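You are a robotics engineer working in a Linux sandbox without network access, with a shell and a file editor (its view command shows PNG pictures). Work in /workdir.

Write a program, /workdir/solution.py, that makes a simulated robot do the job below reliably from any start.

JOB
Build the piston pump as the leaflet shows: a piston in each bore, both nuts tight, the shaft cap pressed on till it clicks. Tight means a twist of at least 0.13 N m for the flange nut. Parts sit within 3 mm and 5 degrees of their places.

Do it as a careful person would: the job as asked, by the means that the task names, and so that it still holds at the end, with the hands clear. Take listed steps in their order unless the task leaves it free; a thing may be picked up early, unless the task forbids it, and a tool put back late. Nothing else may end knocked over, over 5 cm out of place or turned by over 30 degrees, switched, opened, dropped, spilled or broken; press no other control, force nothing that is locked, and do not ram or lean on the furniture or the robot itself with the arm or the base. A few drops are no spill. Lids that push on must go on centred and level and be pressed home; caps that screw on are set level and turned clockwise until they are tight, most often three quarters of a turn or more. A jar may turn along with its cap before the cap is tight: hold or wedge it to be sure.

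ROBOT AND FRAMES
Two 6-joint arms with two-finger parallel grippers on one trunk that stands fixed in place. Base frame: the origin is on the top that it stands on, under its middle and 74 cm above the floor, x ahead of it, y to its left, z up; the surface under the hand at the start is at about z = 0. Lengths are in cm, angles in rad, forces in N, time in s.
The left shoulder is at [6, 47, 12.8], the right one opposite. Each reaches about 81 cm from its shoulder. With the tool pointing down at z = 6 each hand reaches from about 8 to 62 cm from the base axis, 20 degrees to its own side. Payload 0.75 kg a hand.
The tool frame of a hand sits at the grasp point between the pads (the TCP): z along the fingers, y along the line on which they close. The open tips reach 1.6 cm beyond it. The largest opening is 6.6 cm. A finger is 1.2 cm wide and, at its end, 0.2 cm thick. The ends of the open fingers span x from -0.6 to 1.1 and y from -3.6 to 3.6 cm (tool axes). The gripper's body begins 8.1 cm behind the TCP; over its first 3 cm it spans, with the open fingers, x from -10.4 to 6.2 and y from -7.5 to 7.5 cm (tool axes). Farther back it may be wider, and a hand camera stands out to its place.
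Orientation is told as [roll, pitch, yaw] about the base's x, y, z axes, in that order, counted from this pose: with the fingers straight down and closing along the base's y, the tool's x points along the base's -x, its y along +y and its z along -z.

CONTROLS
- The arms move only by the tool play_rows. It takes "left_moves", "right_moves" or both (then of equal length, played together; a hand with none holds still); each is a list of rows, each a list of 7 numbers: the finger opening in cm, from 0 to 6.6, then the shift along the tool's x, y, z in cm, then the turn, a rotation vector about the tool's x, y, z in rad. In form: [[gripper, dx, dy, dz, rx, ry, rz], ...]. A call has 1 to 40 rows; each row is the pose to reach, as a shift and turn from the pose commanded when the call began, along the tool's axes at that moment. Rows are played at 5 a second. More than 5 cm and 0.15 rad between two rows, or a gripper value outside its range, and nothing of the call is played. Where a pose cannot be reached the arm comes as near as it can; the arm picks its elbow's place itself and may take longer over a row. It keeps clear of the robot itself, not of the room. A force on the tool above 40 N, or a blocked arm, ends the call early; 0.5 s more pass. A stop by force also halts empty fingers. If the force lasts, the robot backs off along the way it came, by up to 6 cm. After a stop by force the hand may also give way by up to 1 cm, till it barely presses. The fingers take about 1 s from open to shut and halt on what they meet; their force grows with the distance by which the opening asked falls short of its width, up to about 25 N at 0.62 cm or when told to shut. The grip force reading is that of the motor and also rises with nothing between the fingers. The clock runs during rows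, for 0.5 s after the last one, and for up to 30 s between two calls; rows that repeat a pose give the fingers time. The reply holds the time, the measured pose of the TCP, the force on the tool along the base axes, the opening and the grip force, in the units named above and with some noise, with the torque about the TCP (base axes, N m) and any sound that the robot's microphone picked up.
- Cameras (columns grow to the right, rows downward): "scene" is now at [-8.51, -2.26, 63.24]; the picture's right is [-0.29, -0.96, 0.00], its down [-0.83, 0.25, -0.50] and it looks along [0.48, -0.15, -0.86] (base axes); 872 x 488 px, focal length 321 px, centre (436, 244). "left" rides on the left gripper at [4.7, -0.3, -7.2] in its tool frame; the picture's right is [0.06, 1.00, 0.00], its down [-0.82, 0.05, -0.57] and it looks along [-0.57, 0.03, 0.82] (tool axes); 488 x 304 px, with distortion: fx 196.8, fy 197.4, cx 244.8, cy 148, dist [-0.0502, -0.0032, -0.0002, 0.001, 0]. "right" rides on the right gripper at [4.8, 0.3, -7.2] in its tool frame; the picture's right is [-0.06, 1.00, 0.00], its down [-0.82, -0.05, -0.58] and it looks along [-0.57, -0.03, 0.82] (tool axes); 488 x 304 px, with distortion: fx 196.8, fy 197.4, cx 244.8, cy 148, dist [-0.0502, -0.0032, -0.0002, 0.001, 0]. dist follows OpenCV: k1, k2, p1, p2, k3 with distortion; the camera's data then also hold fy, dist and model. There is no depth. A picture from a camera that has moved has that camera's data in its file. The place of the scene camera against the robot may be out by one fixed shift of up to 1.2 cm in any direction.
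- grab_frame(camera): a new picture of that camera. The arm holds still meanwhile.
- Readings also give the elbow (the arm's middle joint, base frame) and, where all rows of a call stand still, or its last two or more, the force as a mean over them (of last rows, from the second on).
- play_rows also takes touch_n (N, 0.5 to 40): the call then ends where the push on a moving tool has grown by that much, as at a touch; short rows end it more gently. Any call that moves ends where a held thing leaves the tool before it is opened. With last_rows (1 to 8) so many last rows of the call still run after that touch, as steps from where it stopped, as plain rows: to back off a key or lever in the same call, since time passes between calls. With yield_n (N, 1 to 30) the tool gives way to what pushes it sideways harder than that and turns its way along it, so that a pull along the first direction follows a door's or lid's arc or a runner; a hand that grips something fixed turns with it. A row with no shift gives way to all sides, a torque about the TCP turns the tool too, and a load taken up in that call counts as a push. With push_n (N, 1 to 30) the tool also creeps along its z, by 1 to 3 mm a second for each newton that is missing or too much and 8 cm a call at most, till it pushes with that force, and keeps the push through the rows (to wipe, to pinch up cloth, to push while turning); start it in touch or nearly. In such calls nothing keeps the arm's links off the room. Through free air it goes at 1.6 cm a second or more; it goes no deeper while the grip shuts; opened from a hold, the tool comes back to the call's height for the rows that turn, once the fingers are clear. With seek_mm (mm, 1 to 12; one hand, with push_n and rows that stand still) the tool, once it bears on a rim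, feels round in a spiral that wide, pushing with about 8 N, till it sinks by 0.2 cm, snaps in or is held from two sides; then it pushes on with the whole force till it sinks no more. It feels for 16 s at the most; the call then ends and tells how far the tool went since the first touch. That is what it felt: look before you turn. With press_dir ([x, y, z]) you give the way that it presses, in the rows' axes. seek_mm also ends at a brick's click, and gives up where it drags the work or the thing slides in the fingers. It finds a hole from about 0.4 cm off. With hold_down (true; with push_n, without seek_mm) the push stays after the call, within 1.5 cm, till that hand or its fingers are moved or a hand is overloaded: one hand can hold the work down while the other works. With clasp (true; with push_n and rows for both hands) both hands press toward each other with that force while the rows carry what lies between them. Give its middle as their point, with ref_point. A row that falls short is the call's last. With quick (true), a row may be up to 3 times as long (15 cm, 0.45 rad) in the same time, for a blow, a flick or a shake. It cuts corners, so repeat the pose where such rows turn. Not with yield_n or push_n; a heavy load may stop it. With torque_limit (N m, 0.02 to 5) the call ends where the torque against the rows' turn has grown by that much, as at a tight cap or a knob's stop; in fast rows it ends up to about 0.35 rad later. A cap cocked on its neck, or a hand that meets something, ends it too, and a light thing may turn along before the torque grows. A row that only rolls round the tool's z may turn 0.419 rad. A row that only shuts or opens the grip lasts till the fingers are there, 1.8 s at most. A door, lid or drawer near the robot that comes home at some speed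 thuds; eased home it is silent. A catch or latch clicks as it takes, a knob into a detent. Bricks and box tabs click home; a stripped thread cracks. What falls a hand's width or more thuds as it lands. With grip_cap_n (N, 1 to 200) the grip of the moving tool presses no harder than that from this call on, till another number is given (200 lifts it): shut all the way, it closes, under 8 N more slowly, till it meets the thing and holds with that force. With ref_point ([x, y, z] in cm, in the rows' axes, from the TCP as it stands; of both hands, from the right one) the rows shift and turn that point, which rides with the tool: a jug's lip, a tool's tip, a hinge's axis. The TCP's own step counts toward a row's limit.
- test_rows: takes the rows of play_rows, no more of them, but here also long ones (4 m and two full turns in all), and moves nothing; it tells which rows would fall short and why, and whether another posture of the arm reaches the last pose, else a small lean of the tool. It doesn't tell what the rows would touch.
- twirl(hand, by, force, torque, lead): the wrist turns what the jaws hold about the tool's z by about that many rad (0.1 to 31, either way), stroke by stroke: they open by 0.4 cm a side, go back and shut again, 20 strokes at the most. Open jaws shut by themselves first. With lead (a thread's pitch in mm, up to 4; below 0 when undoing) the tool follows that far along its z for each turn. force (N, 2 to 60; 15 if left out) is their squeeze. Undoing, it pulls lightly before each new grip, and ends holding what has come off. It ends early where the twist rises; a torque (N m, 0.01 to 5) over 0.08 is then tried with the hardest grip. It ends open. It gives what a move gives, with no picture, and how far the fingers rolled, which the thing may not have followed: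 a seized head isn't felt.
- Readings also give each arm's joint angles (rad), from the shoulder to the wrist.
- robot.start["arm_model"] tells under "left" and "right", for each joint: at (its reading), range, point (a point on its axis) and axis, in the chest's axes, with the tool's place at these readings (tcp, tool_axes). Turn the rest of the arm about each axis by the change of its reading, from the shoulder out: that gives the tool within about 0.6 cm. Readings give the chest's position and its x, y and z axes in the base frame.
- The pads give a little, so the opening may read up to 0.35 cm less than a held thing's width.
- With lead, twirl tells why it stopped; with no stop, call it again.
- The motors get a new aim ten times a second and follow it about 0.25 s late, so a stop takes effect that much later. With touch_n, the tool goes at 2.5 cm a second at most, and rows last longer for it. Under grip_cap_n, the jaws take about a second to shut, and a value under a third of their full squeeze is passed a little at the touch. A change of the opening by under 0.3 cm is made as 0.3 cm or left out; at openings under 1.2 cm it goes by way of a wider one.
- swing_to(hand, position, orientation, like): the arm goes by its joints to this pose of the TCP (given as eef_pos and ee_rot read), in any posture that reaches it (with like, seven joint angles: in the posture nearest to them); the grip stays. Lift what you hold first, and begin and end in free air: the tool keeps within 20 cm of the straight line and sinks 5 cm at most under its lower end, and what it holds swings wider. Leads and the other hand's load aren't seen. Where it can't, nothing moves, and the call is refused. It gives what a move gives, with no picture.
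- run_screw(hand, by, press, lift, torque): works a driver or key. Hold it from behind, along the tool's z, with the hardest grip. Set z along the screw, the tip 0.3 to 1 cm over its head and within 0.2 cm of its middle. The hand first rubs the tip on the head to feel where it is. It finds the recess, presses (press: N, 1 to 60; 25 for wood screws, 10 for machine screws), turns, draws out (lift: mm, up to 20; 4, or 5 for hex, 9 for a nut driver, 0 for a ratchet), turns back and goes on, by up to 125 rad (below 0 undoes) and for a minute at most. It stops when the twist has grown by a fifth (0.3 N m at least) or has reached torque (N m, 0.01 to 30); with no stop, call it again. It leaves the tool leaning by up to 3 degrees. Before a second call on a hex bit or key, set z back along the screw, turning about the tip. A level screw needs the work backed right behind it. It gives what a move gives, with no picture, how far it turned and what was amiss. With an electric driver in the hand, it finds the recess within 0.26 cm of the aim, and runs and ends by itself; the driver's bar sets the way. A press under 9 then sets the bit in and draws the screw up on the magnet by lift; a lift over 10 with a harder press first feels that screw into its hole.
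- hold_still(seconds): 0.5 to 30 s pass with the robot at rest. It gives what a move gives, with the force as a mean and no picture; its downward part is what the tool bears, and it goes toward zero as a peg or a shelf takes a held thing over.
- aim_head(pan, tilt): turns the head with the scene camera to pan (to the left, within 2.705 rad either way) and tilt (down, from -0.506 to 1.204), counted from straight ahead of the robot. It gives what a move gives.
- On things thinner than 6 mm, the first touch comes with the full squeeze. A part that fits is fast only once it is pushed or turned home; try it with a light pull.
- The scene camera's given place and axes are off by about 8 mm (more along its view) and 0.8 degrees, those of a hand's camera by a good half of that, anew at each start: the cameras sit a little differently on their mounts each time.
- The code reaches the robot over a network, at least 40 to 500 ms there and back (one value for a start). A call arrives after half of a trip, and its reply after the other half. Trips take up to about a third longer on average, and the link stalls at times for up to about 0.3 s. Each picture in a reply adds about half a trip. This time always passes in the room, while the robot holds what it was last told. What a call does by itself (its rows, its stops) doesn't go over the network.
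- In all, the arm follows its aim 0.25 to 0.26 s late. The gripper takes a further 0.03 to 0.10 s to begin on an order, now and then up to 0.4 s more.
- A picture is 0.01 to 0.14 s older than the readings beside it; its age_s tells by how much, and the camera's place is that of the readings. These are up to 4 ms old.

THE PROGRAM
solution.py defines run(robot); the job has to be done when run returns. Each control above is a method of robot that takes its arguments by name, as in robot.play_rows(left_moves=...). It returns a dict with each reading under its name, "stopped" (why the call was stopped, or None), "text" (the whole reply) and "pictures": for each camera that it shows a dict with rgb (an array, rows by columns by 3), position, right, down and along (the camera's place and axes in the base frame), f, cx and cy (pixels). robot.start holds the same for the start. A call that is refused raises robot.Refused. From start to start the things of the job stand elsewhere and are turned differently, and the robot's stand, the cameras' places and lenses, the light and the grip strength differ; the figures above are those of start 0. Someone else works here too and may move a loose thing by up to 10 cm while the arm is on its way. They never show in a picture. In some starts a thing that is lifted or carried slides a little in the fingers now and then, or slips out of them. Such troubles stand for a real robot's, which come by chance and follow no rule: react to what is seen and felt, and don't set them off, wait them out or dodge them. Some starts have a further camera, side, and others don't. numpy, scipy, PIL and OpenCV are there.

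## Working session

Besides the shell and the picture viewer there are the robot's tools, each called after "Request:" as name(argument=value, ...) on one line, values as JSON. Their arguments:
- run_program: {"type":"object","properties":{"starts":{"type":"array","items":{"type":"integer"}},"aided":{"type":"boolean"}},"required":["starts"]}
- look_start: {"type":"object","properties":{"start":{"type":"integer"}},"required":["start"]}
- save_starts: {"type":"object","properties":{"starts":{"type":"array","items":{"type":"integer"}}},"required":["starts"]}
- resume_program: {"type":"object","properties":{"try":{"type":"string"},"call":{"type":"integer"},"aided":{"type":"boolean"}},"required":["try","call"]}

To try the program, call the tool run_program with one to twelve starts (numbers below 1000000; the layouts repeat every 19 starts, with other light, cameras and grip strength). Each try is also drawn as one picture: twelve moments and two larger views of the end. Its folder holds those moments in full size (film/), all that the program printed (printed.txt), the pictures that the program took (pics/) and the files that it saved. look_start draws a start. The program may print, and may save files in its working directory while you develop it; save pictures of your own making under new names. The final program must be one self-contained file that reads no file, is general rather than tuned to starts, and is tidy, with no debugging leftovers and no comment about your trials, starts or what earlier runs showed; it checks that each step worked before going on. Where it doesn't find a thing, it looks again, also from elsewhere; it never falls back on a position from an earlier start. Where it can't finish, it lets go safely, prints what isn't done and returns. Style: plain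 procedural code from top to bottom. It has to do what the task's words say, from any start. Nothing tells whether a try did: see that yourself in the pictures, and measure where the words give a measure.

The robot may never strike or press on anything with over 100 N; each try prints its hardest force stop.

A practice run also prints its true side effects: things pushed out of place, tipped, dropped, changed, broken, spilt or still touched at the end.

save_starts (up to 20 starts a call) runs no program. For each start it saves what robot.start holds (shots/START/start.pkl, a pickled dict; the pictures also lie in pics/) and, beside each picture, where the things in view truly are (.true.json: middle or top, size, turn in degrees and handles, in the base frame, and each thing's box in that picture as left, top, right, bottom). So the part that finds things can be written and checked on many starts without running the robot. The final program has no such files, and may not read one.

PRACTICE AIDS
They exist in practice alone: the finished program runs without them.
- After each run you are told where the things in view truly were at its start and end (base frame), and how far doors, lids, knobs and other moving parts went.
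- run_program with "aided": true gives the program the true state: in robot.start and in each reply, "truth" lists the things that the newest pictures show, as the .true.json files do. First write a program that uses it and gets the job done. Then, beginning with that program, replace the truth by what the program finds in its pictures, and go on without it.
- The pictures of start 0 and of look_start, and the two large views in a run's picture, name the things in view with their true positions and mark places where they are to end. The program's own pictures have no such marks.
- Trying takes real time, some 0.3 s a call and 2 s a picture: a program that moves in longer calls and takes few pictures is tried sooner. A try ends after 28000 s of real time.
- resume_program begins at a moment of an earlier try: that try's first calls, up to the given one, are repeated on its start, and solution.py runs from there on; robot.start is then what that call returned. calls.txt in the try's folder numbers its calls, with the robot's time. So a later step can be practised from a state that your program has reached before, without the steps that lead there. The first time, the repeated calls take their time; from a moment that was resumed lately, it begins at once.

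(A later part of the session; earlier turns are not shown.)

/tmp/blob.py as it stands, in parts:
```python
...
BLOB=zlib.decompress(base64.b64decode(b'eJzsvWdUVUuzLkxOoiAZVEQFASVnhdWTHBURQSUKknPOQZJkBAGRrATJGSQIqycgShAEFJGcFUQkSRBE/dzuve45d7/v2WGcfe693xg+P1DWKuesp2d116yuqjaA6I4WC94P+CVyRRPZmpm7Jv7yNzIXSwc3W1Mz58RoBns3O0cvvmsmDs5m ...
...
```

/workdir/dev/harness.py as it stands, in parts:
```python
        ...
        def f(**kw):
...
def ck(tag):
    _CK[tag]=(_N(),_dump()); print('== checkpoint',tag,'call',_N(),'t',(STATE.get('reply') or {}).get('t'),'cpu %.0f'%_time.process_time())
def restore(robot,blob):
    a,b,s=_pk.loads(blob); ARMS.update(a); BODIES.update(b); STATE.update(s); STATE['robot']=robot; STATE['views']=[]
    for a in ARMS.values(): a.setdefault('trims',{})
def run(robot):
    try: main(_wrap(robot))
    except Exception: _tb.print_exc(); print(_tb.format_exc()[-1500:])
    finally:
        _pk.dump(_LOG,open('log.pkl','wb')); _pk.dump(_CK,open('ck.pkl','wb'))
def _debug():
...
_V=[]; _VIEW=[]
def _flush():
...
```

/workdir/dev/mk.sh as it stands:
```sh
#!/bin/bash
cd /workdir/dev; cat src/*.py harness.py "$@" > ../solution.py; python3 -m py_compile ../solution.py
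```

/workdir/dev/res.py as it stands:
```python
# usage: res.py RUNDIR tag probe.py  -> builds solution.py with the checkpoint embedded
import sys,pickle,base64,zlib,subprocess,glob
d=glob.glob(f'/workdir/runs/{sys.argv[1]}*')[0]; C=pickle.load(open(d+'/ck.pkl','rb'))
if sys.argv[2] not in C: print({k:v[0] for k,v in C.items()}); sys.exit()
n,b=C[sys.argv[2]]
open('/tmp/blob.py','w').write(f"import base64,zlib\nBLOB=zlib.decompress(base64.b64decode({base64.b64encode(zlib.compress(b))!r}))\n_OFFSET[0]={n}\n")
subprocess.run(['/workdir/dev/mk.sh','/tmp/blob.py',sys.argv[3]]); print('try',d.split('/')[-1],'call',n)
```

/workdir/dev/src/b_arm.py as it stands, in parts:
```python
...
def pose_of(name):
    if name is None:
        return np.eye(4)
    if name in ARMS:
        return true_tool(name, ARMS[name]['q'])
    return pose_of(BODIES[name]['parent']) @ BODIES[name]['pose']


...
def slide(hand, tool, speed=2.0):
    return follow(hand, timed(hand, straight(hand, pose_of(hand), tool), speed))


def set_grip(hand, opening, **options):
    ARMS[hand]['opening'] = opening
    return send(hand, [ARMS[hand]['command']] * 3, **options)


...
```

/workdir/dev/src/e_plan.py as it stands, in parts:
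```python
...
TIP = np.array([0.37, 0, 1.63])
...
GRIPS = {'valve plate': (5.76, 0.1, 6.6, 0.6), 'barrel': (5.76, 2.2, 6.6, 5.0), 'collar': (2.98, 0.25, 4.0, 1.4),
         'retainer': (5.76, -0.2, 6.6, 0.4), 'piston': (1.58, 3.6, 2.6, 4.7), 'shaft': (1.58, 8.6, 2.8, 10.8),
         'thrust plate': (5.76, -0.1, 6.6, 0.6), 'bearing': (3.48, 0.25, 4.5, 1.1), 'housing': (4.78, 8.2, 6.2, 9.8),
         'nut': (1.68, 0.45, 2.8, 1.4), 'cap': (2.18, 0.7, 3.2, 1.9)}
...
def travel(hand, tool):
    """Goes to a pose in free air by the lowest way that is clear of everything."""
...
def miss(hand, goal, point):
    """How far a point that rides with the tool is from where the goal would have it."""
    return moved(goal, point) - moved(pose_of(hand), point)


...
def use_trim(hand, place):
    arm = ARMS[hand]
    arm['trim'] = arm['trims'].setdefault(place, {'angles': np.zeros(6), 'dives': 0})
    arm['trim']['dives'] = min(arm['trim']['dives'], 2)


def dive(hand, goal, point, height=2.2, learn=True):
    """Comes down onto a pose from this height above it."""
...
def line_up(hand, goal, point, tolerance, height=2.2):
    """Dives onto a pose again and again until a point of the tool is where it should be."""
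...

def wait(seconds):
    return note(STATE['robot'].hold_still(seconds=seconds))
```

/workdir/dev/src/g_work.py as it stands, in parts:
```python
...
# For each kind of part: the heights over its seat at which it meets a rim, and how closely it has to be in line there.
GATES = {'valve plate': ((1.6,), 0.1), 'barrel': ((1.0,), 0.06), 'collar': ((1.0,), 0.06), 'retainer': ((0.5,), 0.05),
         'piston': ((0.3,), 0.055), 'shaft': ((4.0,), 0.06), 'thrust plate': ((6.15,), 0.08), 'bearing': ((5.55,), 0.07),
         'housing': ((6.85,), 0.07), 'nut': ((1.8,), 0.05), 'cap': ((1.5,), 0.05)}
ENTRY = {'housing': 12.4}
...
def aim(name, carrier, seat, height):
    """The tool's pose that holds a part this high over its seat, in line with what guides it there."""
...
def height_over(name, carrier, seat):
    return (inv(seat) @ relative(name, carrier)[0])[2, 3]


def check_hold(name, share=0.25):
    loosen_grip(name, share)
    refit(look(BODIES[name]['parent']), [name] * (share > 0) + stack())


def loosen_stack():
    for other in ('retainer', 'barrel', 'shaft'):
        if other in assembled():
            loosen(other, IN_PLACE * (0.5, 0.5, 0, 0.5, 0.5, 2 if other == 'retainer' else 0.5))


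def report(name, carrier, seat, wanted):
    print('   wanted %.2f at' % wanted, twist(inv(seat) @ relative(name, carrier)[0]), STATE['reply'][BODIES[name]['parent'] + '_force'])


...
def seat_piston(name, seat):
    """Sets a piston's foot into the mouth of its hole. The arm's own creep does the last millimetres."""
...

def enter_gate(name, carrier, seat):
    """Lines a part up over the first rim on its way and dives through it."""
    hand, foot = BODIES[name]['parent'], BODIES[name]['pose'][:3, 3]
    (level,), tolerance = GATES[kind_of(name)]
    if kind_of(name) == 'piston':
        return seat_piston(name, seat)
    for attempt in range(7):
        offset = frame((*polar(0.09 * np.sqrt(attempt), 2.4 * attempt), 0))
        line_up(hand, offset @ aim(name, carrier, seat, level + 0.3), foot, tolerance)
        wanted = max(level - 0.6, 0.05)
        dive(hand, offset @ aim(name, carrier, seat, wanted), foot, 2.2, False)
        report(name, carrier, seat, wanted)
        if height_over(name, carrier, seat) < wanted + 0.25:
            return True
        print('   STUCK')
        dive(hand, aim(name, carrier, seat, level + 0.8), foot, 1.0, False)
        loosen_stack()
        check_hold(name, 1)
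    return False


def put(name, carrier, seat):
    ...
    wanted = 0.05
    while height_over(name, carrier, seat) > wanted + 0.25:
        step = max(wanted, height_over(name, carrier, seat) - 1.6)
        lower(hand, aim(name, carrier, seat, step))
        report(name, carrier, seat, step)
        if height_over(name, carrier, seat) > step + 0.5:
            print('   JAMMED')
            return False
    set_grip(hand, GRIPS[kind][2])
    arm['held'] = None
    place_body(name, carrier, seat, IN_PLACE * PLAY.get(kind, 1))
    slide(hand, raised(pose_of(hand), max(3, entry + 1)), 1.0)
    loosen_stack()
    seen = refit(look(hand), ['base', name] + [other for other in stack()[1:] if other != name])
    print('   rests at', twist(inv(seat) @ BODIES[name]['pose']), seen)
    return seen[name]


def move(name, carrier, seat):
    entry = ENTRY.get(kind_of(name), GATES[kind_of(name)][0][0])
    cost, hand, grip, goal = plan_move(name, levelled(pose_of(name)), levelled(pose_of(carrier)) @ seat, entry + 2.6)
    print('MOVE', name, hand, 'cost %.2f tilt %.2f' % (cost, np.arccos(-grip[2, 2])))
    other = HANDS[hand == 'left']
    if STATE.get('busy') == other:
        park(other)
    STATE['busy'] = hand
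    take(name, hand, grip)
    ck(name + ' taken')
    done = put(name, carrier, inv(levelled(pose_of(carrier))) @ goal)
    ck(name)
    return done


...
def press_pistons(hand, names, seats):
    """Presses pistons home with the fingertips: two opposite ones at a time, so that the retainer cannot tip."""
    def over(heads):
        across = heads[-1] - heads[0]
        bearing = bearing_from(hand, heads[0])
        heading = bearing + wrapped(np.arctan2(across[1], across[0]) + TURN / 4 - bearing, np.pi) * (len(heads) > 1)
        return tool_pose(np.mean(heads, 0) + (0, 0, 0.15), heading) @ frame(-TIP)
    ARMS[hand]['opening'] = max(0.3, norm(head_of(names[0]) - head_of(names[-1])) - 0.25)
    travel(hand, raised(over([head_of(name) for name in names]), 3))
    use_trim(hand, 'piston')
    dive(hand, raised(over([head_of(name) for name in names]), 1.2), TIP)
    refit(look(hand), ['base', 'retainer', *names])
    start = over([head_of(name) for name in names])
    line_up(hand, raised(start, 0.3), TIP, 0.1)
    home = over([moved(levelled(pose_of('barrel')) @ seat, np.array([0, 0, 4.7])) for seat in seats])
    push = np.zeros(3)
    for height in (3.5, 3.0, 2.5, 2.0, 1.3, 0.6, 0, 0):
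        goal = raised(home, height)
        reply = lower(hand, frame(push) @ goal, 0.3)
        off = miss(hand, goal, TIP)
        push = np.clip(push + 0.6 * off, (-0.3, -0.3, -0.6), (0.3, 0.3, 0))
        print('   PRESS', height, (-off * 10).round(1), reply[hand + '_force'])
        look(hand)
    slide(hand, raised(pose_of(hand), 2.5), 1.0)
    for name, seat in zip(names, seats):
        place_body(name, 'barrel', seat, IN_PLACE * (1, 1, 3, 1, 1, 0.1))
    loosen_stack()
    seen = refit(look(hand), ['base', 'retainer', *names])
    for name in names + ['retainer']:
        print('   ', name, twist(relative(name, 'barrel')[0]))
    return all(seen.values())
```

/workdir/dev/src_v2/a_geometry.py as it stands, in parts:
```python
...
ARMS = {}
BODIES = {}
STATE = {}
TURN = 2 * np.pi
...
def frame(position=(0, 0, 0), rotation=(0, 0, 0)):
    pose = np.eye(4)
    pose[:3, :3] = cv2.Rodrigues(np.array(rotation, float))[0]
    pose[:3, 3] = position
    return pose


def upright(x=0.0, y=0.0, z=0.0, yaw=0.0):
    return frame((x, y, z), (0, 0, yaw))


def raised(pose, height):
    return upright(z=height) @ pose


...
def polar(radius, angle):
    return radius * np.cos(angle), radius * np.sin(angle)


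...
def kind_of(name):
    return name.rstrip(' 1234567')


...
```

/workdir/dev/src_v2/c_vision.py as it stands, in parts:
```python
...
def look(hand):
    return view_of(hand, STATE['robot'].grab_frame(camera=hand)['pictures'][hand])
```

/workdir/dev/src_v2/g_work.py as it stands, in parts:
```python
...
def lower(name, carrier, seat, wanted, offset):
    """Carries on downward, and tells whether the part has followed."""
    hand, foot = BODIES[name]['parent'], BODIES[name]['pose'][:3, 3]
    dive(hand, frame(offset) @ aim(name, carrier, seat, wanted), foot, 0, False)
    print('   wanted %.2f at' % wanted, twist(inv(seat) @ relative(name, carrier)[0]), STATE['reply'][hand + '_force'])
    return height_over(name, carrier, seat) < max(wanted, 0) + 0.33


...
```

```bash
cd /workdir/dev; python3 - <<'E'
import re
s=open('src/g_work.py').read()
old=s[s.index("    push = np.zeros(3)\n"):s.index("    slide(hand, raised(pose_of(hand), 2.5), 1.0)\n    for name, seat in zip(names, seats):")]
new='''    push = np.zeros(3)
    for height in [h for h in (3.4, 2.8, 2.0, 1.2, 0.5) if h < (start - home)[2, 3]] + [0] * 6:
        goal = raised(home, height)
        reply = lower(hand, frame(push) @ goal, 0.3)
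        off = miss(hand, goal, TIP)
        push = np.clip(push + 0.6 * off - (0, 0, 0.3 * (height == 0)), (-0.3, -0.3, -2.0), (0.3, 0.3, 0))
        print('   PRESS', height, (-off * 10).round(1), push, reply[hand + '_force'])
'''
s=s.replace(old,new)
open('src/g_work.py','w').write(s)
E
cat > p3.py <<'E'
def bore(b,z): return upright(*polar(2.1,b*TURN/7),z)
def main(robot):
    restore(robot,BLOB); _V.append(1)
    press_pistons(STATE['busy'],['piston 1','piston 2'],[bore(b,1.15) for b in (0,3)]); ck('pressed again')
    k=2
    for group in ((5,),(1,)):
        names=[]
        for b in group:
            k+=1; names.append(f'piston {k}')
            if not move(names[-1],'barrel',bore(b,5.1)): return _flush()
        press_pistons(STATE['busy'],names,[bore(b,1.15) for b in group]); ck('pressed %d'%k)
    _flush()
E
python3 res.py 038 'pressed 2' p3.py
```

```text
try 038_start0 call 239
```

Request:
resume_program(try="038_start0", call=239)

```text
start 0: the program ran to its end; ended at 524 s after 99 calls; force stops 0; side effects: none; picture: runs/039_start0/film.png
truly, at the start (base frame, cm): valve plate middle [43.1, 32.2, 2.7], turned -99.0 degrees; cylinder barrel middle [9.4, -13.6, 2.5], turned -91.0 degrees; guide collar middle [19.4, -20.8, 1.9], turned -91.0 degrees; retainer plate middle [41.8, 23.8, 2.6], turned -99.0 degrees; piston middle [5.6, 26.7, 3.6], turned -106.0 degrees; piston middle [4.5, 22.9, 3.6], turned -106.0 degrees; piston middle [3.4, 19.0, 3.6], turned -106.0 degrees; piston middle [2.3, 15.2, 3.6], turned -106.0 degrees; piston middle [8.9, 23.7, 3.6], turned -106.0 degrees; piston middle [7.8, 19.9, 3.6], turned -106.0 degrees; piston middle [6.7, 16.0, 3.6], turned -106.0 degrees; drive shaft middle [19.2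, -31.8, 6.6], turned -91.0 degrees; thrust plate middle [40.5, 15.4, 2.7], turned -99.0 degrees; shaft bearing middle [19.1, -26.3, 1.8], turned -91.0 degrees; pump housing middle [31.3, -31.8, 4.9], turned -99.0 degrees; flange nut middle [14.6, -20.7, 1.9], turned -91.0 degrees
truly, at the end (base frame, cm): valve plate middle [23.5, 0.0, 4.3], turned -88.0 degrees; cylinder barrel middle [23.5, 0.0, 7.1], turned -90.0 degrees; guide collar middle [23.5, 0.0, 9.3], turned -90.0 degrees; retainer plate middle [23.5, 0.0, 9.8], turned -141.0 degrees; piston middle [25.5, 0.5, 8.1], turned -80.0 degrees; piston middle [21.5, 0.4, 8.1], turned -81.0 degrees; piston middle [23.5, -2.1, 8.1], turned -81.0 degrees; piston middle [24.4, 1.9, 8.0], turned -109.0 degrees; piston middle [8.9, 23.7, 3.6], turned -106.0 degrees; piston middle [7.8, 19.9, 3.6], turned -106.0 degrees; piston middle [6.7, 16.0, 3.6], turned -106.0 degrees; drive shaft middle [19.2, -31.8, 6.6], turned -91.0 degrees; thrust plate middle [40.5, 15.4, 2.7], turned -99.0 degrees; shaft bearing middle [19.1, -26.3, 1.8], turned -91.0 degrees; pump housing middle [31.3, -31.8, 4.9], turned -99.0 degrees; flange nut middle [14.6, -20.7, 1.9], turned -91.0 degrees
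 -0.2  0.1] rot [-0.  0.  2.] n 4 trim [-1.  3. -2. -1.  5. -1.]
     creep [ 0.2 -0.2  3.1]
     creep [-0.5  0.1  0.6]
  look 318
    fit retainer     0.72/0.36 [ 0.036  0.022  0.012  0.007 -0.041  0.004]
     tilt merit 0.72 [-0.043  0.003 -0.047  0.012  0.04   0.004]
  grip 319 2.6 -> width 2.63 force 0.1 dq [ 0  0  3  0 -1  0] [1.6, -3.2, 2.7]
  look 321
    fit base         0.76/0.51 [ 0.013  0.004 -0.009 -0.001 -0.001 -0.   ]
    fit piston 4     0.64/1.00 [-0.151 -0.284 -0.073 -0.015 -0.054  0.038]
    fit retainer     0.83/0.55 [ 0.006  0.045  0.     0.    -0.003 -0.005]
    fit barrel       0.65/0.12 [-0.029  0.023  0.002  0.002  0.003 -0.004]
   rests at [-0.125 -0.163 -0.059 -0.015 -0.051  0.   ] {'base': np.True_, 'piston 4': np.True_, 'retainer': np.True_, 'barrel': np.True_}
== checkpoint piston 4 call 321 t 491.2 cpu 4
  travel 322 miss [ 0.081 -0.179  0.038] lead [ -2 -39 -23   1   6  -6] [1.4, -2.6, -0.4]
    dive 323 [-0.3 -0.4  0.5] rot [-4.  1.  3.] n 3 trim [ 0.  3. -0. -1.  3. -1.]
  look 324
    fit base         0.75/0.39 [ 0.038  0.011 -0.017  0.    -0.002  0.001]
    fit retainer     0.80/0.48 [-0.008  0.004 -0.002  0.002 -0.005 -0.   ]
    fit piston 4     0.66/0.86 [ 0.003 -0.014  0.001 -0.004  0.001  0.002]
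    dive 325 [ 0.2 -0.5  0.8] rot [-1. -2.  3.] n 4 trim [ 0.  2.  2. -1.  2. -2.]
   PRESS 3.4 [ 0.7 -0.2  5.7] [-0.041  0.011 -0.344] [3.3, -8.9, 6.8]
   PRESS 2.8 [-0.6 -0.9  2.2] [-0.003  0.066 -0.473] [-0.3, 1.4, 7.7]
   PRESS 2.0 [ 1.  -0.6  2.3] [-0.06   0.105 -0.609] [0.1, -2.7, 9.1]
   PRESS 1.2 [-1.  -0.9  0.5] [-0.003  0.156 -0.637] [0.9, -2.4, 8.7]
   PRESS 0.5 [ 0.6 -0.2  0.6] [-0.041  0.167 -0.675] [0.9, -2.6, 8.9]
   PRESS 0 [ 0.5 -0.4 -0.1] [-0.07   0.192 -0.969] [-0.4, -1.1, 7.8]
   PRESS 0 [ 0.5 -0.5 -1.2] [-0.1    0.225 -1.195] [1.7, -3.5, 15.8]
   PRESS 0 [ 0.5 -0.5 -1.2] [-0.128  0.258 -1.422] [1.4, -4.5, 19.7]
   PRESS 0 [ 0.4 -0.6 -1.3] [-0.15   0.294 -1.646] [1.0, -2.1, 19.2]
   PRESS 0 [ 0.4 -0.8 -1.3] [-0.173  0.3   -1.867] [1.8, -3.1, 22.0]
   PRESS 0 [ 0.3 -0.9 -1.4] [-0.191  0.3   -2.   ] [1.6, -3.3, 22.8]
  look 338
    fit base         0.80/0.36 [-0.036  0.012  0.034 -0.     0.001  0.001]
    fit retainer     0.70/0.37 [ 0.     0.024 -0.009  0.004 -0.005  0.001]
    fit piston 4     0.67/0.42 [-0.004  0.124 -0.032 -0.017  0.006  0.017]
    piston 4 [ 1.331  1.731  1.126 -0.013  0.004  0.   ]
    retainer [-0.033  0.143  4.965 -0.026 -0.088 -2.716]
== checkpoint pressed 4 call 338 t 523.8 cpu 4
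```

```bash
cd /workdir/runs/039_start0; grep "PRESS\|checkpoint\|piston . \[\|retainer \[\|rests\|tilt merit" printed.txt
```

```text
   PRESS 0 [-0.4 -0.1  2.4] [ 0.022  0.007 -0.444] [-2.3, 4.7, 4.6]
   PRESS 0 [-0.1 -1.1  2. ] [ 0.03   0.072 -0.867] [0.5, -2.4, 13.2]
   PRESS 0 [-0.2 -0.9 -1.1] [ 0.041  0.125 -1.098] [-0.4, -5.8, 16.6]
   PRESS 0 [-0.3 -0.9 -1.1] [ 0.057  0.179 -1.329] [1.0, -5.2, 18.0]
   PRESS 0 [-0.5 -0.8 -1.1] [ 0.085  0.23  -1.565] [-0.5, -5.6, 20.2]
   PRESS 0 [-0.5 -0.9 -1.2] [ 0.117  0.281 -1.795] [-0.8, -5.4, 20.5]
    piston 1 [ 2.081 -0.014  0.963  0.006 -0.002  0.   ]
    piston 2 [-1.908  0.931  1.084 -0.001 -0.    -0.   ]
    retainer [-0.009  0.052  4.966 -0.003 -0.039 -2.679]
== checkpoint pressed again call 251 t 372.7 cpu 1
== checkpoint piston 3 taken call 259 t 386.5 cpu 1
     tilt merit 0.83 [ 0.021 -0.001  0.01   0.005 -0.003 -0.003]
     tilt merit 0.84 [ 0.02  -0.008  0.006 -0.003 -0.004 -0.004]
     tilt merit 0.85 [ 0.006 -0.019  0.007  0.002 -0.005 -0.005]
     tilt merit 0.85 [-0.004 -0.     0.01   0.    -0.006 -0.005]
     tilt merit 0.84 [-0.009 -0.004  0.009  0.    -0.006 -0.006]
     tilt merit 0.84 [-0.012 -0.007  0.007 -0.001 -0.007 -0.007]
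     tilt merit 0.84 [-0.013 -0.004 -0.002  0.    -0.011 -0.007]
     tilt merit 0.84 [-0.015 -0.007  0.004 -0.001 -0.009 -0.007]
     tilt merit 0.83 [-0.013 -0.009  0.013  0.001 -0.004 -0.007]
   rests at [ 0.056 -0.073 -0.08  -0.019 -0.011 -0.   ] {'base': np.True_, 'piston 3': np.True_, 'retainer': np.True_, 'barrel': False}
== checkpoint piston 3 call 286 t 427.3 cpu 2
   PRESS 3.4 [0.1 0.  5.7] [-0.005 -0.002 -0.341] [3.6, -10.2, 7.1]
   PRESS 2.8 [0.5 0.  1.1] [-0.032 -0.003 -0.408] [0.0, -1.6, 7.7]
   PRESS 2.0 [-0.5 -0.6  1.2] [-0.     0.033 -0.482] [0.7, -3.5, 7.2]
   PRESS 1.2 [ 0.2  0.1 -1.8] [-0.01   0.029 -0.371] [-0.4, 0.2, 5.4]
   PRESS 0.5 [ 0.6 -0.3  0. ] [-0.047  0.044 -0.372] [1.5, -4.6, 7.4]
   PRESS 0 [ 0.6 -0.3 -1. ] [-0.084  0.064 -0.609] [5.0, -7.2, 15.2]
   PRESS 0 [ 0.7 -0.4 -1.1] [-0.123  0.091 -0.844] [3.9, -5.9, 17.1]
   PRESS 0 [ 0.7 -0.5 -1.1] [-0.164  0.12  -1.077] [2.7, -3.6, 13.6]
   PRESS 0 [ 0.6 -0.5 -1. ] [-0.201  0.151 -1.315] [4.5, -6.4, 17.4]
   PRESS 0 [ 0.6 -0.6 -1.1] [-0.236  0.186 -1.547] [3.8, -5.6, 19.1]
   PRESS 0 [ 0.5 -0.5 -1.1] [-0.267  0.219 -1.782] [2.1, -1.1, 17.9]
    piston 3 [-0.449 -2.045  1.021  0.004  0.003 -0.   ]
    retainer [-0.021  0.065  4.971 -0.003 -0.047 -2.679]
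== checkpoint pressed 3 call 303 t 458.7 cpu 3
== checkpoint piston 4 taken call 311 t 472.3 cpu 3
     tilt merit 0.72 [-0.043  0.003 -0.047  0.012  0.04   0.004]
   rests at [-0.125 -0.163 -0.059 -0.015 -0.051  0.   ] {'base': np.True_, 'piston 4': np.True_, 'retainer': np.True_, 'barrel': np.True_}
== checkpoint piston 4 call 321 t 491.2 cpu 4
   PRESS 3.4 [ 0.7 -0.2  5.7] [-0.041  0.011 -0.344] [3.3, -8.9, 6.8]
   PRESS 2.8 [-0.6 -0.9  2.2] [-0.003  0.066 -0.473] [-0.3, 1.4, 7.7]
   PRESS 2.0 [ 1.  -0.6  2.3] [-0.06   0.105 -0.609] [0.1, -2.7, 9.1]
   PRESS 1.2 [-1.  -0.9  0.5] [-0.003  0.156 -0.637] [0.9, -2.4, 8.7]
   PRESS 0.5 [ 0.6 -0.2  0.6] [-0.041  0.167 -0.675] [0.9, -2.6, 8.9]
   PRESS 0 [ 0.5 -0.4 -0.1] [-0.07   0.192 -0.969] [-0.4, -1.1, 7.8]
   PRESS 0 [ 0.5 -0.5 -1.2] [-0.1    0.225 -1.195] [1.7, -3.5, 15.8]
   PRESS 0 [ 0.5 -0.5 -1.2] [-0.128  0.258 -1.422] [1.4, -4.5, 19.7]
   PRESS 0 [ 0.4 -0.6 -1.3] [-0.15   0.294 -1.646] [1.0, -2.1, 19.2]
   PRESS 0 [ 0.4 -0.8 -1.3] [-0.173  0.3   -1.867] [1.8, -3.1, 22.0]
   PRESS 0 [ 0.3 -0.9 -1.4] [-0.191  0.3   -2.   ] [1.6, -3.3, 22.8]
    piston 4 [ 1.331  1.731  1.126 -0.013  0.004  0.   ]
    retainer [-0.033  0.143  4.965 -0.026 -0.088 -2.716]
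== checkpoint pressed 4 call 338 t 523.8 cpu 4
```

View /workdir/runs/039_start0/o338.jpg

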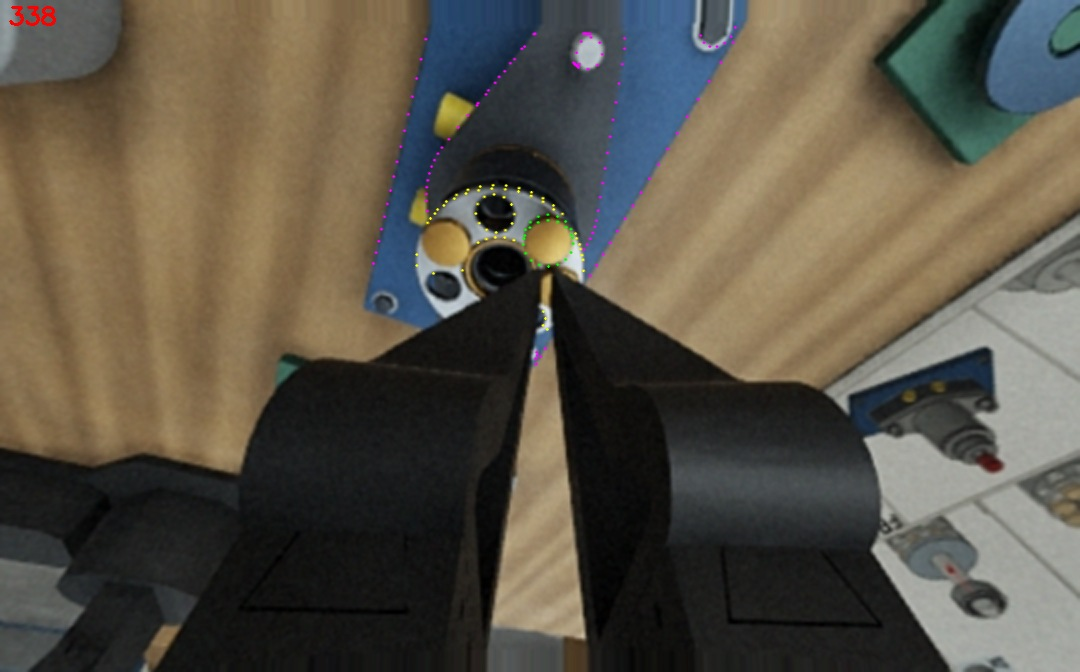

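```bash
cd /workdir/dev; cp -r src src_v3; python3 - <<'E'
s=open('src/e_plan.py').read()
s=s.replace('''def wait(seconds):''','''def push_down(hand, goal, point, overshoot):
    """Goes down to a pose in steps and makes up for the arm's lag. The soft arm pushes with some 9 N for each cm that
    it is asked to go beyond what stops it, so the overshoot limits the force. Gives the height that is left."""
    push, height = np.zeros(3), -miss(hand, goal, point)[2]
    for _ in range(24):
        wanted = max(0, height - 0.8)
        depth = min(overshoot, height - wanted - push[2])
        reply = lower(hand, frame(push * (1, 1, 0)) @ raised(goal, height - depth), 0.3)
        off = miss(hand, goal, point)
        gained, height = height + off[2], -off[2]
        print('   PUSH', round(wanted, 2), round(depth, 2), (-off * 10).round(1), push, reply[hand + '_force'])
        if height < 0.03 or depth == overshoot and gained < 0.05 or reply['stopped']:
            break
        push[:2] = np.clip(push[:2] + 0.6 * off[:2] * (gained > 0.1), -0.3, 0.3)
        push[2] = min(0, push[2] - 0.6 * (height - wanted) - 0.15 * (wanted == 0))
    return height


def wait(seconds):''')
open('src/e_plan.py','w').write(s)
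s=open('src/g_work.py').read()
old=s[s.index("    push = np.zeros(3)\n"):s.index("    slide(hand, raised(pose_of(hand), 2.5), 1.0)\n    for name, seat in zip(names, seats):")]
s=s.replace(old,"    push_down(hand, home, TIP, 3.0)\n")
s=s.replace("np.mean(heads, 0) + (0, 0, 0.15)","np.mean(heads, 0) + (0, 0, 0.06)").replace("line_up(hand, raised(start, 0.3), TIP, 0.1)","line_up(hand, raised(start, 0.4), TIP, 0.1)")
old=s[s.index("def enter_gate"):s.index("    set_grip(hand, GRIPS[kind][2])\n    arm['held'] = None")]
new='''def gate_of(name, seat):
    return GATES[kind_of(name)][0] - seat[2, 3]


def insert(name, carrier, seat):
    """Lines a part up over the first rim on its way, dives through it and goes on down to the seat."""
    hand, foot = BODIES[name]['parent'], BODIES[name]['pose'][:3, 3]
    level, tolerance = gate_of(name, seat), GATES[kind_of(name)][1]
    if kind_of(name) == 'piston' and level < 0.5:
        return seat_piston(name, seat)
    for attempt in range(4):
        offset = frame((*polar(0.09 * np.sqrt(attempt), 2.4 * attempt), 0))
        line_up(hand, offset @ aim(name, carrier, seat, level + 0.3), foot, tolerance)
        wanted = max(level - 0.6, 0.05)
        dive(hand, offset @ aim(name, carrier, seat, wanted), foot, 2.2, False)
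        report(name, carrier, seat, wanted)
        if height_over(name, carrier, seat) < 0.2 or push_down(hand, aim(name, carrier, seat, 0.1), foot, 1.5) < 0.15:
            return True
        print('   STUCK')
        look(hand)
        slide(hand, aim(name, carrier, seat, level + 0.8), 1.0)
        loosen_stack()
        check_hold(name, 1)
    return False


def put(name, carrier, seat):
    hand, kind = BODIES[name]['parent'], kind_of(name)
    arm, foot, level = ARMS[hand], BODIES[name]['pose'][:3, 3], gate_of(name, seat)
    entry = ENTRY.get(kind, level)
    travel(hand, aim(name, carrier, seat, entry + 3.0))
    check_hold(name)
    use_trim(hand, kind)
    dive(hand, aim(name, carrier, seat, entry + 0.9), foot)
    check_hold(name, 0 if kind == 'piston' else 0.25)
    ck(name + ' over')
    if entry > level:
        lower(hand, aim(name, carrier, seat, level + 1.0))
        check_hold(name)
    if not insert(name, carrier, seat):
        return False
    if kind in ('nut', 'cap'):
        return True
    look(hand)
'''
s=s.replace(old,new)
old=s[s.index("GATES = {"):s.index("ENTRY = ")]
s=s.replace(old,'''GATES = {'valve plate': (5.6, 0.1), 'barrel': (5.6, 0.06), 'collar': (5.0, 0.06), 'retainer': (5.4, 0.05),
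         'piston': (5.4, 0.055), 'shaft': (5.4, 0.06), 'thrust plate': (11.8, 0.08), 'bearing': (11.8, 0.07),
         'housing': (10.85, 0.07), 'nut': (7.0, 0.05), 'cap': (11.8, 0.05)}
''')
s=s.replace("entry = ENTRY.get(kind_of(name), GATES[kind_of(name)][0][0])","entry = ENTRY.get(kind_of(name), gate_of(name, seat))")
s=s.replace("slide(hand, raised(pose_of(hand), max(3, entry + 1)), 1.0)","slide(hand, raised(pose_of(hand), 3 if kind == 'piston' else max(3, entry + 1)), 1.0)")
open('src/g_work.py','w').write(s)
E
cat > p3.py <<'E'
def bore(b,z): return upright(*polar(2.1,b*TURN/7),z)
def main(robot):
    restore(robot,BLOB); _V.append(1)
    k=4
    for b in (4,6,2):
        k+=1; n=f'piston {k}'
        if not move(n,'barrel',bore(b,2.5)): return _flush()
        press_pistons(STATE['busy'],[n],[bore(b,1.15)]); ck('pressed %d'%k)
    for a in (('shaft','barrel',upright(z=1.0)),('thrust plate','barrel',upright(z=5.85)),('bearing','barrel',upright(z=6.45))):
        if not move(*a): break
    _flush()
E
python3 res.py 039 'pressed 4' p3.py
```

```text
try 039_start0 call 338
```

Request:
resume_program(try="039_start0", call=338)

```text
start 0: the program ran to its end; ended at 528 s after 3 calls; force stops 0; side effects: none; picture: runs/040_start0/film.png
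truly, at the start (base frame, cm): valve plate middle [43.1, 32.2, 2.7], turned -99.0 degrees; cylinder barrel middle [9.4, -13.6, 2.5], turned -91.0 degrees; guide collar middle [19.4, -20.8, 1.9], turned -91.0 degrees; retainer plate middle [41.8, 23.8, 2.6], turned -99.0 degrees; piston middle [5.6, 26.7, 3.6], turned -106.0 degrees; piston middle [4.5, 22.9, 3.6], turned -106.0 degrees; piston middle [3.4, 19.0, 3.6], turned -106.0 degrees; piston middle [2.3, 15.2, 3.6], turned -106.0 degrees; piston middle [8.9, 23.7, 3.6], turned -106.0 degrees; piston middle [7.8, 19.9, 3.6], turned -106.0 degrees; piston middle [6.7, 16.0, 3.6], turned -106.0 degrees; drive shaft middle [19.2, -31.8, 6.6], turned -91.0 degrees; thrust plate middle [40.5, 15.4, 2.7], turned -99.0 degrees; shaft bearing middle [19.1, -26.3, 1.8], turned -91.0 degrees; pump housing middle [31.3, -31.8, 4.9], turned -99.0 degrees; flange nut middle [14.6, -20.7, 1.9], turned -91.0 degrees
truly, at the end (base frame, cm): valve plate middle [23.5, 0.0, 4.3], turned -88.0 degrees; cylinder barrel middle [23.5, 0.0, 7.1], turned -90.0 degrees; guide collar middle [23.5, 0.0, 9.3], turned -90.0 degrees; retainer plate middle [23.5, 0.0, 9.8], turned -141.0 degrees; piston middle [25.5, 0.5, 8.1], turned -80.0 degrees; piston middle [21.5, 0.4, 8.1], turned -81.0 degrees; piston middle [23.5, -2.1, 8.0], turned -82.0 degrees; piston middle [-5.4, 12.5, 0.7], turned -75.0 degrees; piston middle [8.9, 23.7, 3.6], turned -106.0 degrees; piston middle [7.8, 19.9, 3.6], turned -106.0 degrees; piston middle [6.7, 16.0, 3.6], turned -99.0 degrees; drive shaft middle [19.2, -31.8, 6.6], turned -91.0 degrees; thrust plate middle [40.5, 15.4, 2.7], turned -99.0 degrees; shaft bearing middle [19.1, -26.3, 1.8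], turned -91.0 degrees; pump housing middle [31.3, -31.8, 4.9], turned -99.0 degrees; flange nut middle [14.6, -20.7, 1.9], turned -91.0 degrees
   ~~~~^^^^^^^^^^^^^^^^^^^^^^^^^^^^^^^^^^^^^^^^^^^^^^^^^^^^^^^^^^^^^^^^
  File "solution.py", line 1342, in st
    _flush(); _st(hand,goal,pt,*a,**k); a=ARMS[hand]
              ~~~^^^^^^^^^^^^^^^^^^^^^
  File "solution.py", line 1019, in dive
    reply = send(hand, [*(rising + up), top + up, *(falling + down)])
  File "solution.py", line 1357, in sd
    def sd(*a,**k): _flush(); return _sd(*a,**k)
                                     ~~~^^^^^^^^
  File "solution.py", line 409, in send
    reply = note(STATE['robot'].play_rows(**{hand + '_moves': rows}, **options))
                 ~~~~~~~~~~~~~~~~~~~~~~~~^^^^^^^^^^^^^^^^^^^^^^^^^^^^^^^^^^^^^^
  File "solution.py", line 1308, in f
    try: r=getattr(robot,n)(**kw)
           ~~~~~~~~~~~~~~~~^^^^^^
           ~~~~~~~~~~~~^^
Refused: row 1 steps farther than a row can; nothing moved
Traceback (most recent call last):
  File "solution.py", line 1329, in run
    try: main(_wrap(robot))
         ~~~~^^^^^^^^^^^^^^
  File "solution.py", line 1380, in main
    if not move(n,'barrel',bore(b,2.5)): return _flush()
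           ~~~~^^^^^^^^^^^^^^^^^^^^^^^^
  File "solution.py", line 1264, in move
    take(name, hand, grip)
    ~~~~^^^^^^^^^^^^^^^^^^
  File "solution.py", line 1131, in take
    dive(hand, raised(levelled(pose_of(name)) @ grip, clear + 1.0), TIP)
    ~~~~^^^^^^^^^^^^^^^^^^^^^^^^^^^^^^^^^^^^^^^^^^^^^^^^^^^^^^^^^^^^^^^^
  File "solution.py", line 1342, in st
    _flush(); _st(hand,goal,pt,*a,**k); a=ARMS[hand]
              ~~~^^^^^^^^^^^^^^^^^^^^^
  File "solution.py", line 1019, in dive
    reply = send(hand, [*(rising + up), top + up, *(falling + down)])
  File "solution.py", line 1357, in sd
    def sd(*a,**k): _flush(); return _sd(*a,**k)
                                     ~~~^^^^^^^^
  File "solution.py", line 409, in send
    reply = note(STATE['robot'].play_rows(**{hand + '_moves': rows}, **options))
                 ~~~~~~~~~~~~~~~~~~~~~~~~^^^^^^^^^^^^^^^^^^^^^^^^^^^^^^^^^^^^^^
  File "solution.py", line 1308, in f
    try: r=getattr(robot,n)(**kw)
           ~~~~~~~~~~~~~~~~^^^^^^
Refused: row 1 steps farther than a row can; nothing moved
```

```bash
cd /workdir/runs/040_start0; head -20 printed.txt; sed -n '300,345p' calls.txt | cut -c1-200; sed -n '300,320p' ../039_start0/calls.txt | cut -c1-200
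```

```text
MOVE piston 5 left cost 0.32 tilt 0.15
  travel 339 miss [ 15.601 -12.265   3.926] lead [1192   46 -200 -247   -4 1357] [-4.2, -1.6, 1.0]
  look 340
    fit piston rack  0.81/0.05 [-0.034 -0.033 -0.088 -0.001  0.002 -0.   ]
REFUSED play_rows row 1 steps farther than a row can; nothing moved
Traceback (most recent call last):
  File "solution.py", line 1329, in run
    try: main(_wrap(robot))
         ~~~~^^^^^^^^^^^^^^
  File "solution.py", line 1380, in main
    if not move(n,'barrel',bore(b,2.5)): return _flush()
           ~~~~^^^^^^^^^^^^^^^^^^^^^^^^
  File "solution.py", line 1264, in move
    take(name, hand, grip)
    ~~~~^^^^^^^^^^^^^^^^^^
  File "solution.py", line 1131, in take
    dive(hand, raised(levelled(pose_of(name)) @ grip, clear + 1.0), TIP)
    ~~~~^^^^^^^^^^^^^^^^^^^^^^^^^^^^^^^^^^^^^^^^^^^^^^^^^^^^^^^^^^^^^^^^
  File "solution.py", line 1342, in st
    _flush(); _st(hand,goal,pt,*a,**k); a=ARMS[hand]
300 454.6 s play_rows
301 456.9 s play_rows
302 458.7 s play_rows
303 459.0 s grab_frame
304 463.2 s play_rows
305 463.6 s grab_frame
306 465.9 s play_rows
307 466.3 s grab_frame
308 468.6 s play_rows
309 470.3 s play_rows
310 472.3 s play_rows
311 472.7 s grab_frame
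312 475.1 s play_rows
313 475.5 s grab_frame
314 477.8 s play_rows
315 478.1 s grab_frame
316 480.7 s play_rows
317 485.5 s hold_still
318 485.9 s grab_frame
319 488.0 s play_rows
320 489.9 s play_rows
321 490.4 s grab_frame
322 492.0 s play_rows
323 494.0 s play_rows
324 494.4 s grab_frame
325 496.9 s play_rows
326 498.8 s play_rows
327 501.1 s play_rows
328 503.4 s play_rows
329 505.6 s play_rows
330 507.9 s play_rows
331 509.9 s play_rows
332 511.8 s play_rows
333 513.9 s play_rows
334 516.0 s play_rows
335 518.3 s play_rows
336 520.8 s play_rows
337 522.5 s play_rows
338 522.8 s grab_frame
339 526.8 s play_rows
340 527.2 s grab_frame
300 454.6 s play_rows
301 456.9 s play_rows
302 458.7 s play_rows
303 459.0 s grab_frame
304 463.2 s play_rows
305 463.6 s grab_frame
306 465.9 s play_rows
307 466.3 s grab_frame
308 468.6 s play_rows
309 470.3 s play_rows
310 472.3 s play_rows
311 472.7 s grab_frame
312 476.6 s play_rows
313 477.0 s grab_frame
314 479.3 s play_rows
315 479.6 s grab_frame
316 482.2 s play_rows
317 487.0 s hold_still
318 487.4 s grab_frame
319 489.3 s play_rows
320 491.2 s play_rows
```

View /workdir/runs/040_start0/film.png

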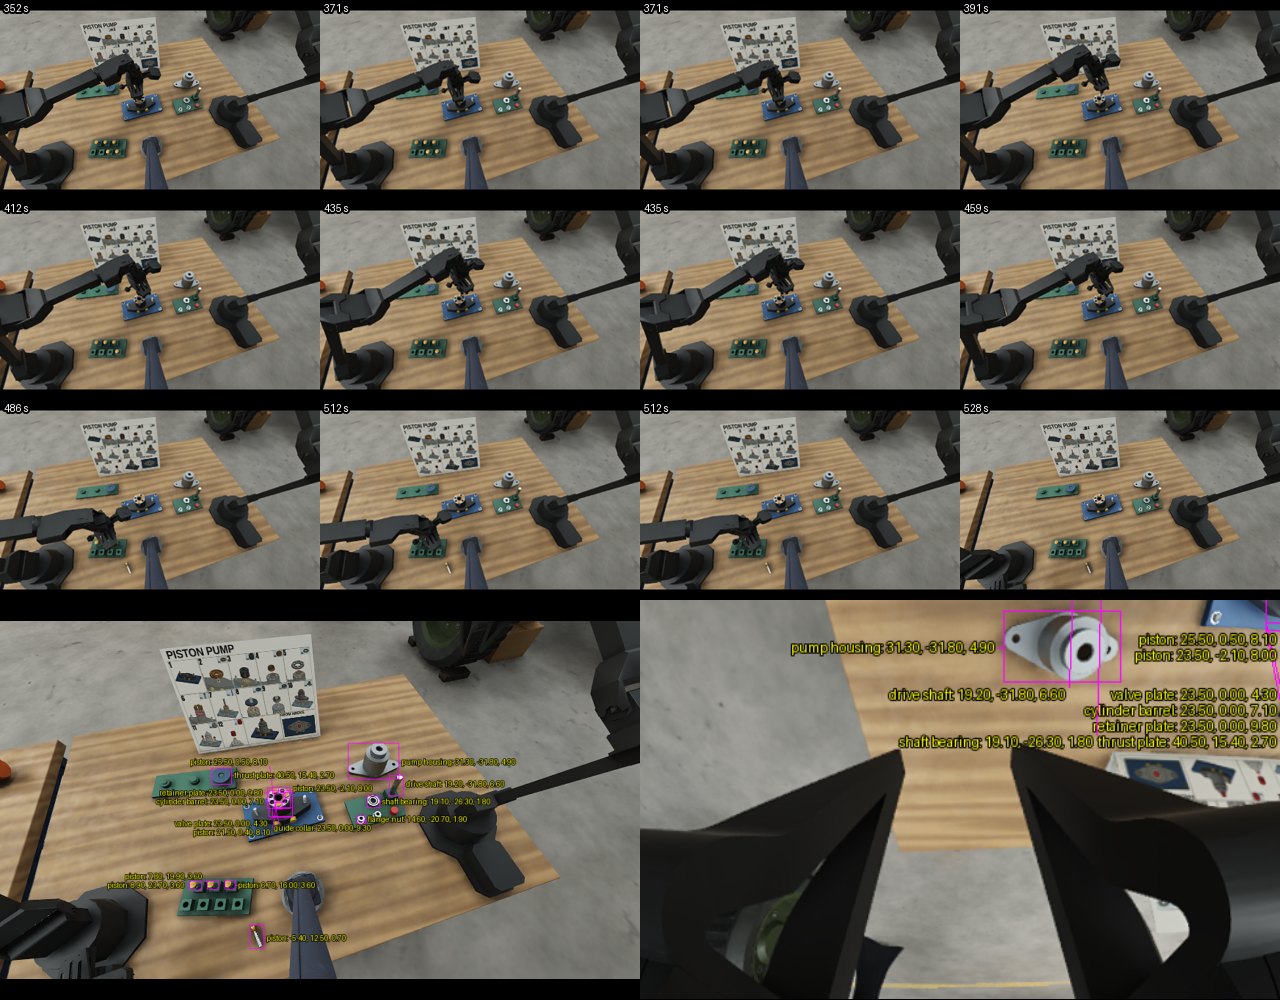

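```bash
cd /workdir/dev; sed -i 's/k=4/k=3/; s/for b in (4,6,2)/for b in (1,4,6,2)/' p3.py; python3 - <<'E'
s=open('harness.py').read()
s=s.replace("except Exception: _tb.print_exc(); print(_tb.format_exc()[-1500:])","except Exception as e: print('EXC',repr(e),[(f.name,f.lineno) for f in _tb.extract_tb(e.__traceback__)])")
s=s.replace("        _pk.dump(_LOG,","        print('\\n'*12+'.\\n'*700)\n        _pk.dump(_LOG,") if False else s
open('harness.py','w').write(s)
E
python3 res.py 039 'pressed 3' p3.py
```

```text
try 039_start0 call 303
```

Request:
resume_program(try="039_start0", call=303)

```text
start 0: the program ran to its end; ended at 871 s after 218 calls; force stops 0; side effects: none; picture: runs/041_start0/film.png
truly, at the start (base frame, cm): valve plate middle [43.1, 32.2, 2.7], turned -99.0 degrees; cylinder barrel middle [9.4, -13.6, 2.5], turned -91.0 degrees; guide collar middle [19.4, -20.8, 1.9], turned -91.0 degrees; retainer plate middle [41.8, 23.8, 2.6], turned -99.0 degrees; piston middle [5.6, 26.7, 3.6], turned -106.0 degrees; piston middle [4.5, 22.9, 3.6], turned -106.0 degrees; piston middle [3.4, 19.0, 3.6], turned -106.0 degrees; piston middle [2.3, 15.2, 3.6], turned -106.0 degrees; piston middle [8.9, 23.7, 3.6], turned -106.0 degrees; piston middle [7.8, 19.9, 3.6], turned -106.0 degrees; piston middle [6.7, 16.0, 3.6], turned -106.0 degrees; drive shaft middle [19.2, -31.8, 6.6], turned -91.0 degrees; thrust plate middle [40.5, 15.4, 2.7], turned -99.0 degrees; shaft bearing middle [19.1, -26.3, 1.8], turned -91.0 degrees; pump housing middle [31.3, -31.8, 4.9], turned -99.0 degrees; flange nut middle [14.6, -20.7, 1.9], turned -91.0 degrees
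truly, at the end (base frame, cm): valve plate middle [23.5, 0.0, 4.3], turned -88.0 degrees; cylinder barrel middle [23.5, 0.0, 7.1], turned -89.0 degrees; retainer plate middle [23.5, 0.1, 9.8], turned -141.0 degrees; drive shaft middle [23.5, 0.0, 11.0], turned -76.0 degrees; thrust plate middle [23.5, 0.0, 10.7], turned -106.0 degrees; shaft bearing middle [23.5, 0.0, 11.6], turned -105.0 degrees; pump housing middle [31.3, -31.8, 4.9], turned -99.0 degrees; flange nut middle [14.6, -20.7, 1.9], turned -92.0 degrees; flange nut middle [14.5, -25.7, 1.9], turned -92.0 degrees; shaft cap middle [14.2, -30.7, 2.2], turned -92.0 degrees; piston holder middle [5.9, 20.5, 1.5], turned -106.0 degrees; shaft holder middle [17.1, -26.3, 2.0], turned -92.0 degrees; plate holder middle [41.8, 23.9, 1.4], turned -99.0 degrees; leaflet middle [61.1, 0.7, 13.3], turned -95.0 degrees
cpu 13
  travel 500 miss [ 0.074  0.16  -0.021] lead [  3   2 -30   4  12   9] [-4.3, -10.7, -4.8]
  look 501
    fit bearing      0.67/0.99 [-0.003  0.002 -0.003  0.001  0.001 -0.   ]
    fit base         0.72/0.61 [-0.01  -0.07  -0.058 -0.001  0.001  0.001]
    fit barrel       0.74/0.06 [-0.002 -0.017 -0.002  0.    -0.     0.   ]
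    fit shaft        0.27/0.21 [-0.001  0.01  -0.007 -0.002  0.002  0.005]
    dive 502 [-0.   0.6  1. ] rot [-8.  3. -1.] n 1 trim [ -1.   8. -10.  -0.  10.  -0.]
  look 503
    fit bearing      0.66/0.99 [-0.     0.001 -0.008  0.008  0.009 -0.   ]
    fit base         0.76/0.57 [ 0.013 -0.015 -0.002 -0.     0.     0.001]
    fit barrel       0.54/0.06 [-0.007 -0.01  -0.002  0.    -0.     0.   ]
== checkpoint bearing over call 503 t 832.3 cpu 14
    dive 504 [-0.4  0.1 -1. ] rot [ 8. -1.  2.] n 2 trim [-2.  5. -7.  1.  6. -2.]
    dive 505 [-0.5 -0.6  3.7] rot [-3.  1.  2.] n 2 trim [-2.  5. -7.  1.  6. -2.]
   wanted 4.75 at [ 0.061 -0.099  5.115  0.013  0.004 -0.002] [0.6, 1.4, 5.7]
   PUSH 4.22 0.8 [ 0.8  0.9 46.8] [0. 0. 0.] [0.3, -0.7, 7.9]
   PUSH 3.88 1.08 [ 0.3  0.3 46.5] [-0.047 -0.052 -0.28 ] [2.9, 9.4, 9.5]
   PUSH 3.85 1.5 [ 0.5  0.7 42.5] [-0.047 -0.052 -0.743] [1.6, 3.5, 14.8]
   PUSH 3.45 1.5 [ 0.4  0.9 38.3] [-0.079 -0.096 -0.982] [3.1, 4.9, 15.2]
   PUSH 3.03 1.5 [ 0.1  0.3 32. ] [-0.104 -0.153 -1.209] [0.1, -1.2, 11.3]
   PUSH 2.4 1.5 [ 0.2  0.6 26.2] [-0.109 -0.168 -1.311] [0.8, 2.5, 13.2]
   PUSH 1.82 1.5 [-0.1  0.4 19.2] [-0.119 -0.201 -1.442] [0.0, 0.0, 10.2]
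   PUSH 1.12 1.5 [ 0.1  0.6 15.5] [-0.115 -0.223 -1.501] [2.1, 4.9, 14.6]
   PUSH 0.75 1.5 [ 0.4  0.3 10.6] [-0.119 -0.257 -1.758] [1.2, 4.2, 14.3]
   PUSH 0.26 1.5 [-0.2 -0.4  4.7] [-0.142 -0.272 -1.944] [2.3, 6.5, 14.1]
   PUSH 0 1.5 [0.1 0.1 1. ] [-0.13  -0.246 -2.074] [0.8, 3.1, 13.9]
   PUSH 0 1.5 [ 0.3  0.3 -1.4] [-0.136 -0.252 -2.285] [1.5, 4.0, 16.2]
  look 518
  grip 519 4.5 -> width 4.48 force 0.1 dq [ 1  0 -1  0  0  1] [-0.2, -2.2, -1.1]
  look 521
    fit base         0.71/0.63 [ 0.011 -0.03  -0.005 -0.001  0.001  0.001]
    fit bearing      0.78/0.69 [-0.005 -0.034 -0.055  0.005  0.001 -0.021]
    fit barrel       0.59/0.06 [-0.    -0.027 -0.001 -0.001 -0.     0.   ]
    fit shaft        0.52/0.55 [-0.003  0.014  0.019 -0.013 -0.002  0.003]
   rests at [ 0.001 -0.047 -0.038  0.004  0.002 -0.011] {'base': np.True_, 'bearing': np.True_, 'retainer': False, 'barrel': np.True_, 'shaft': np.True_}
== checkpoint bearing call 521 t 870.6 cpu 14
```

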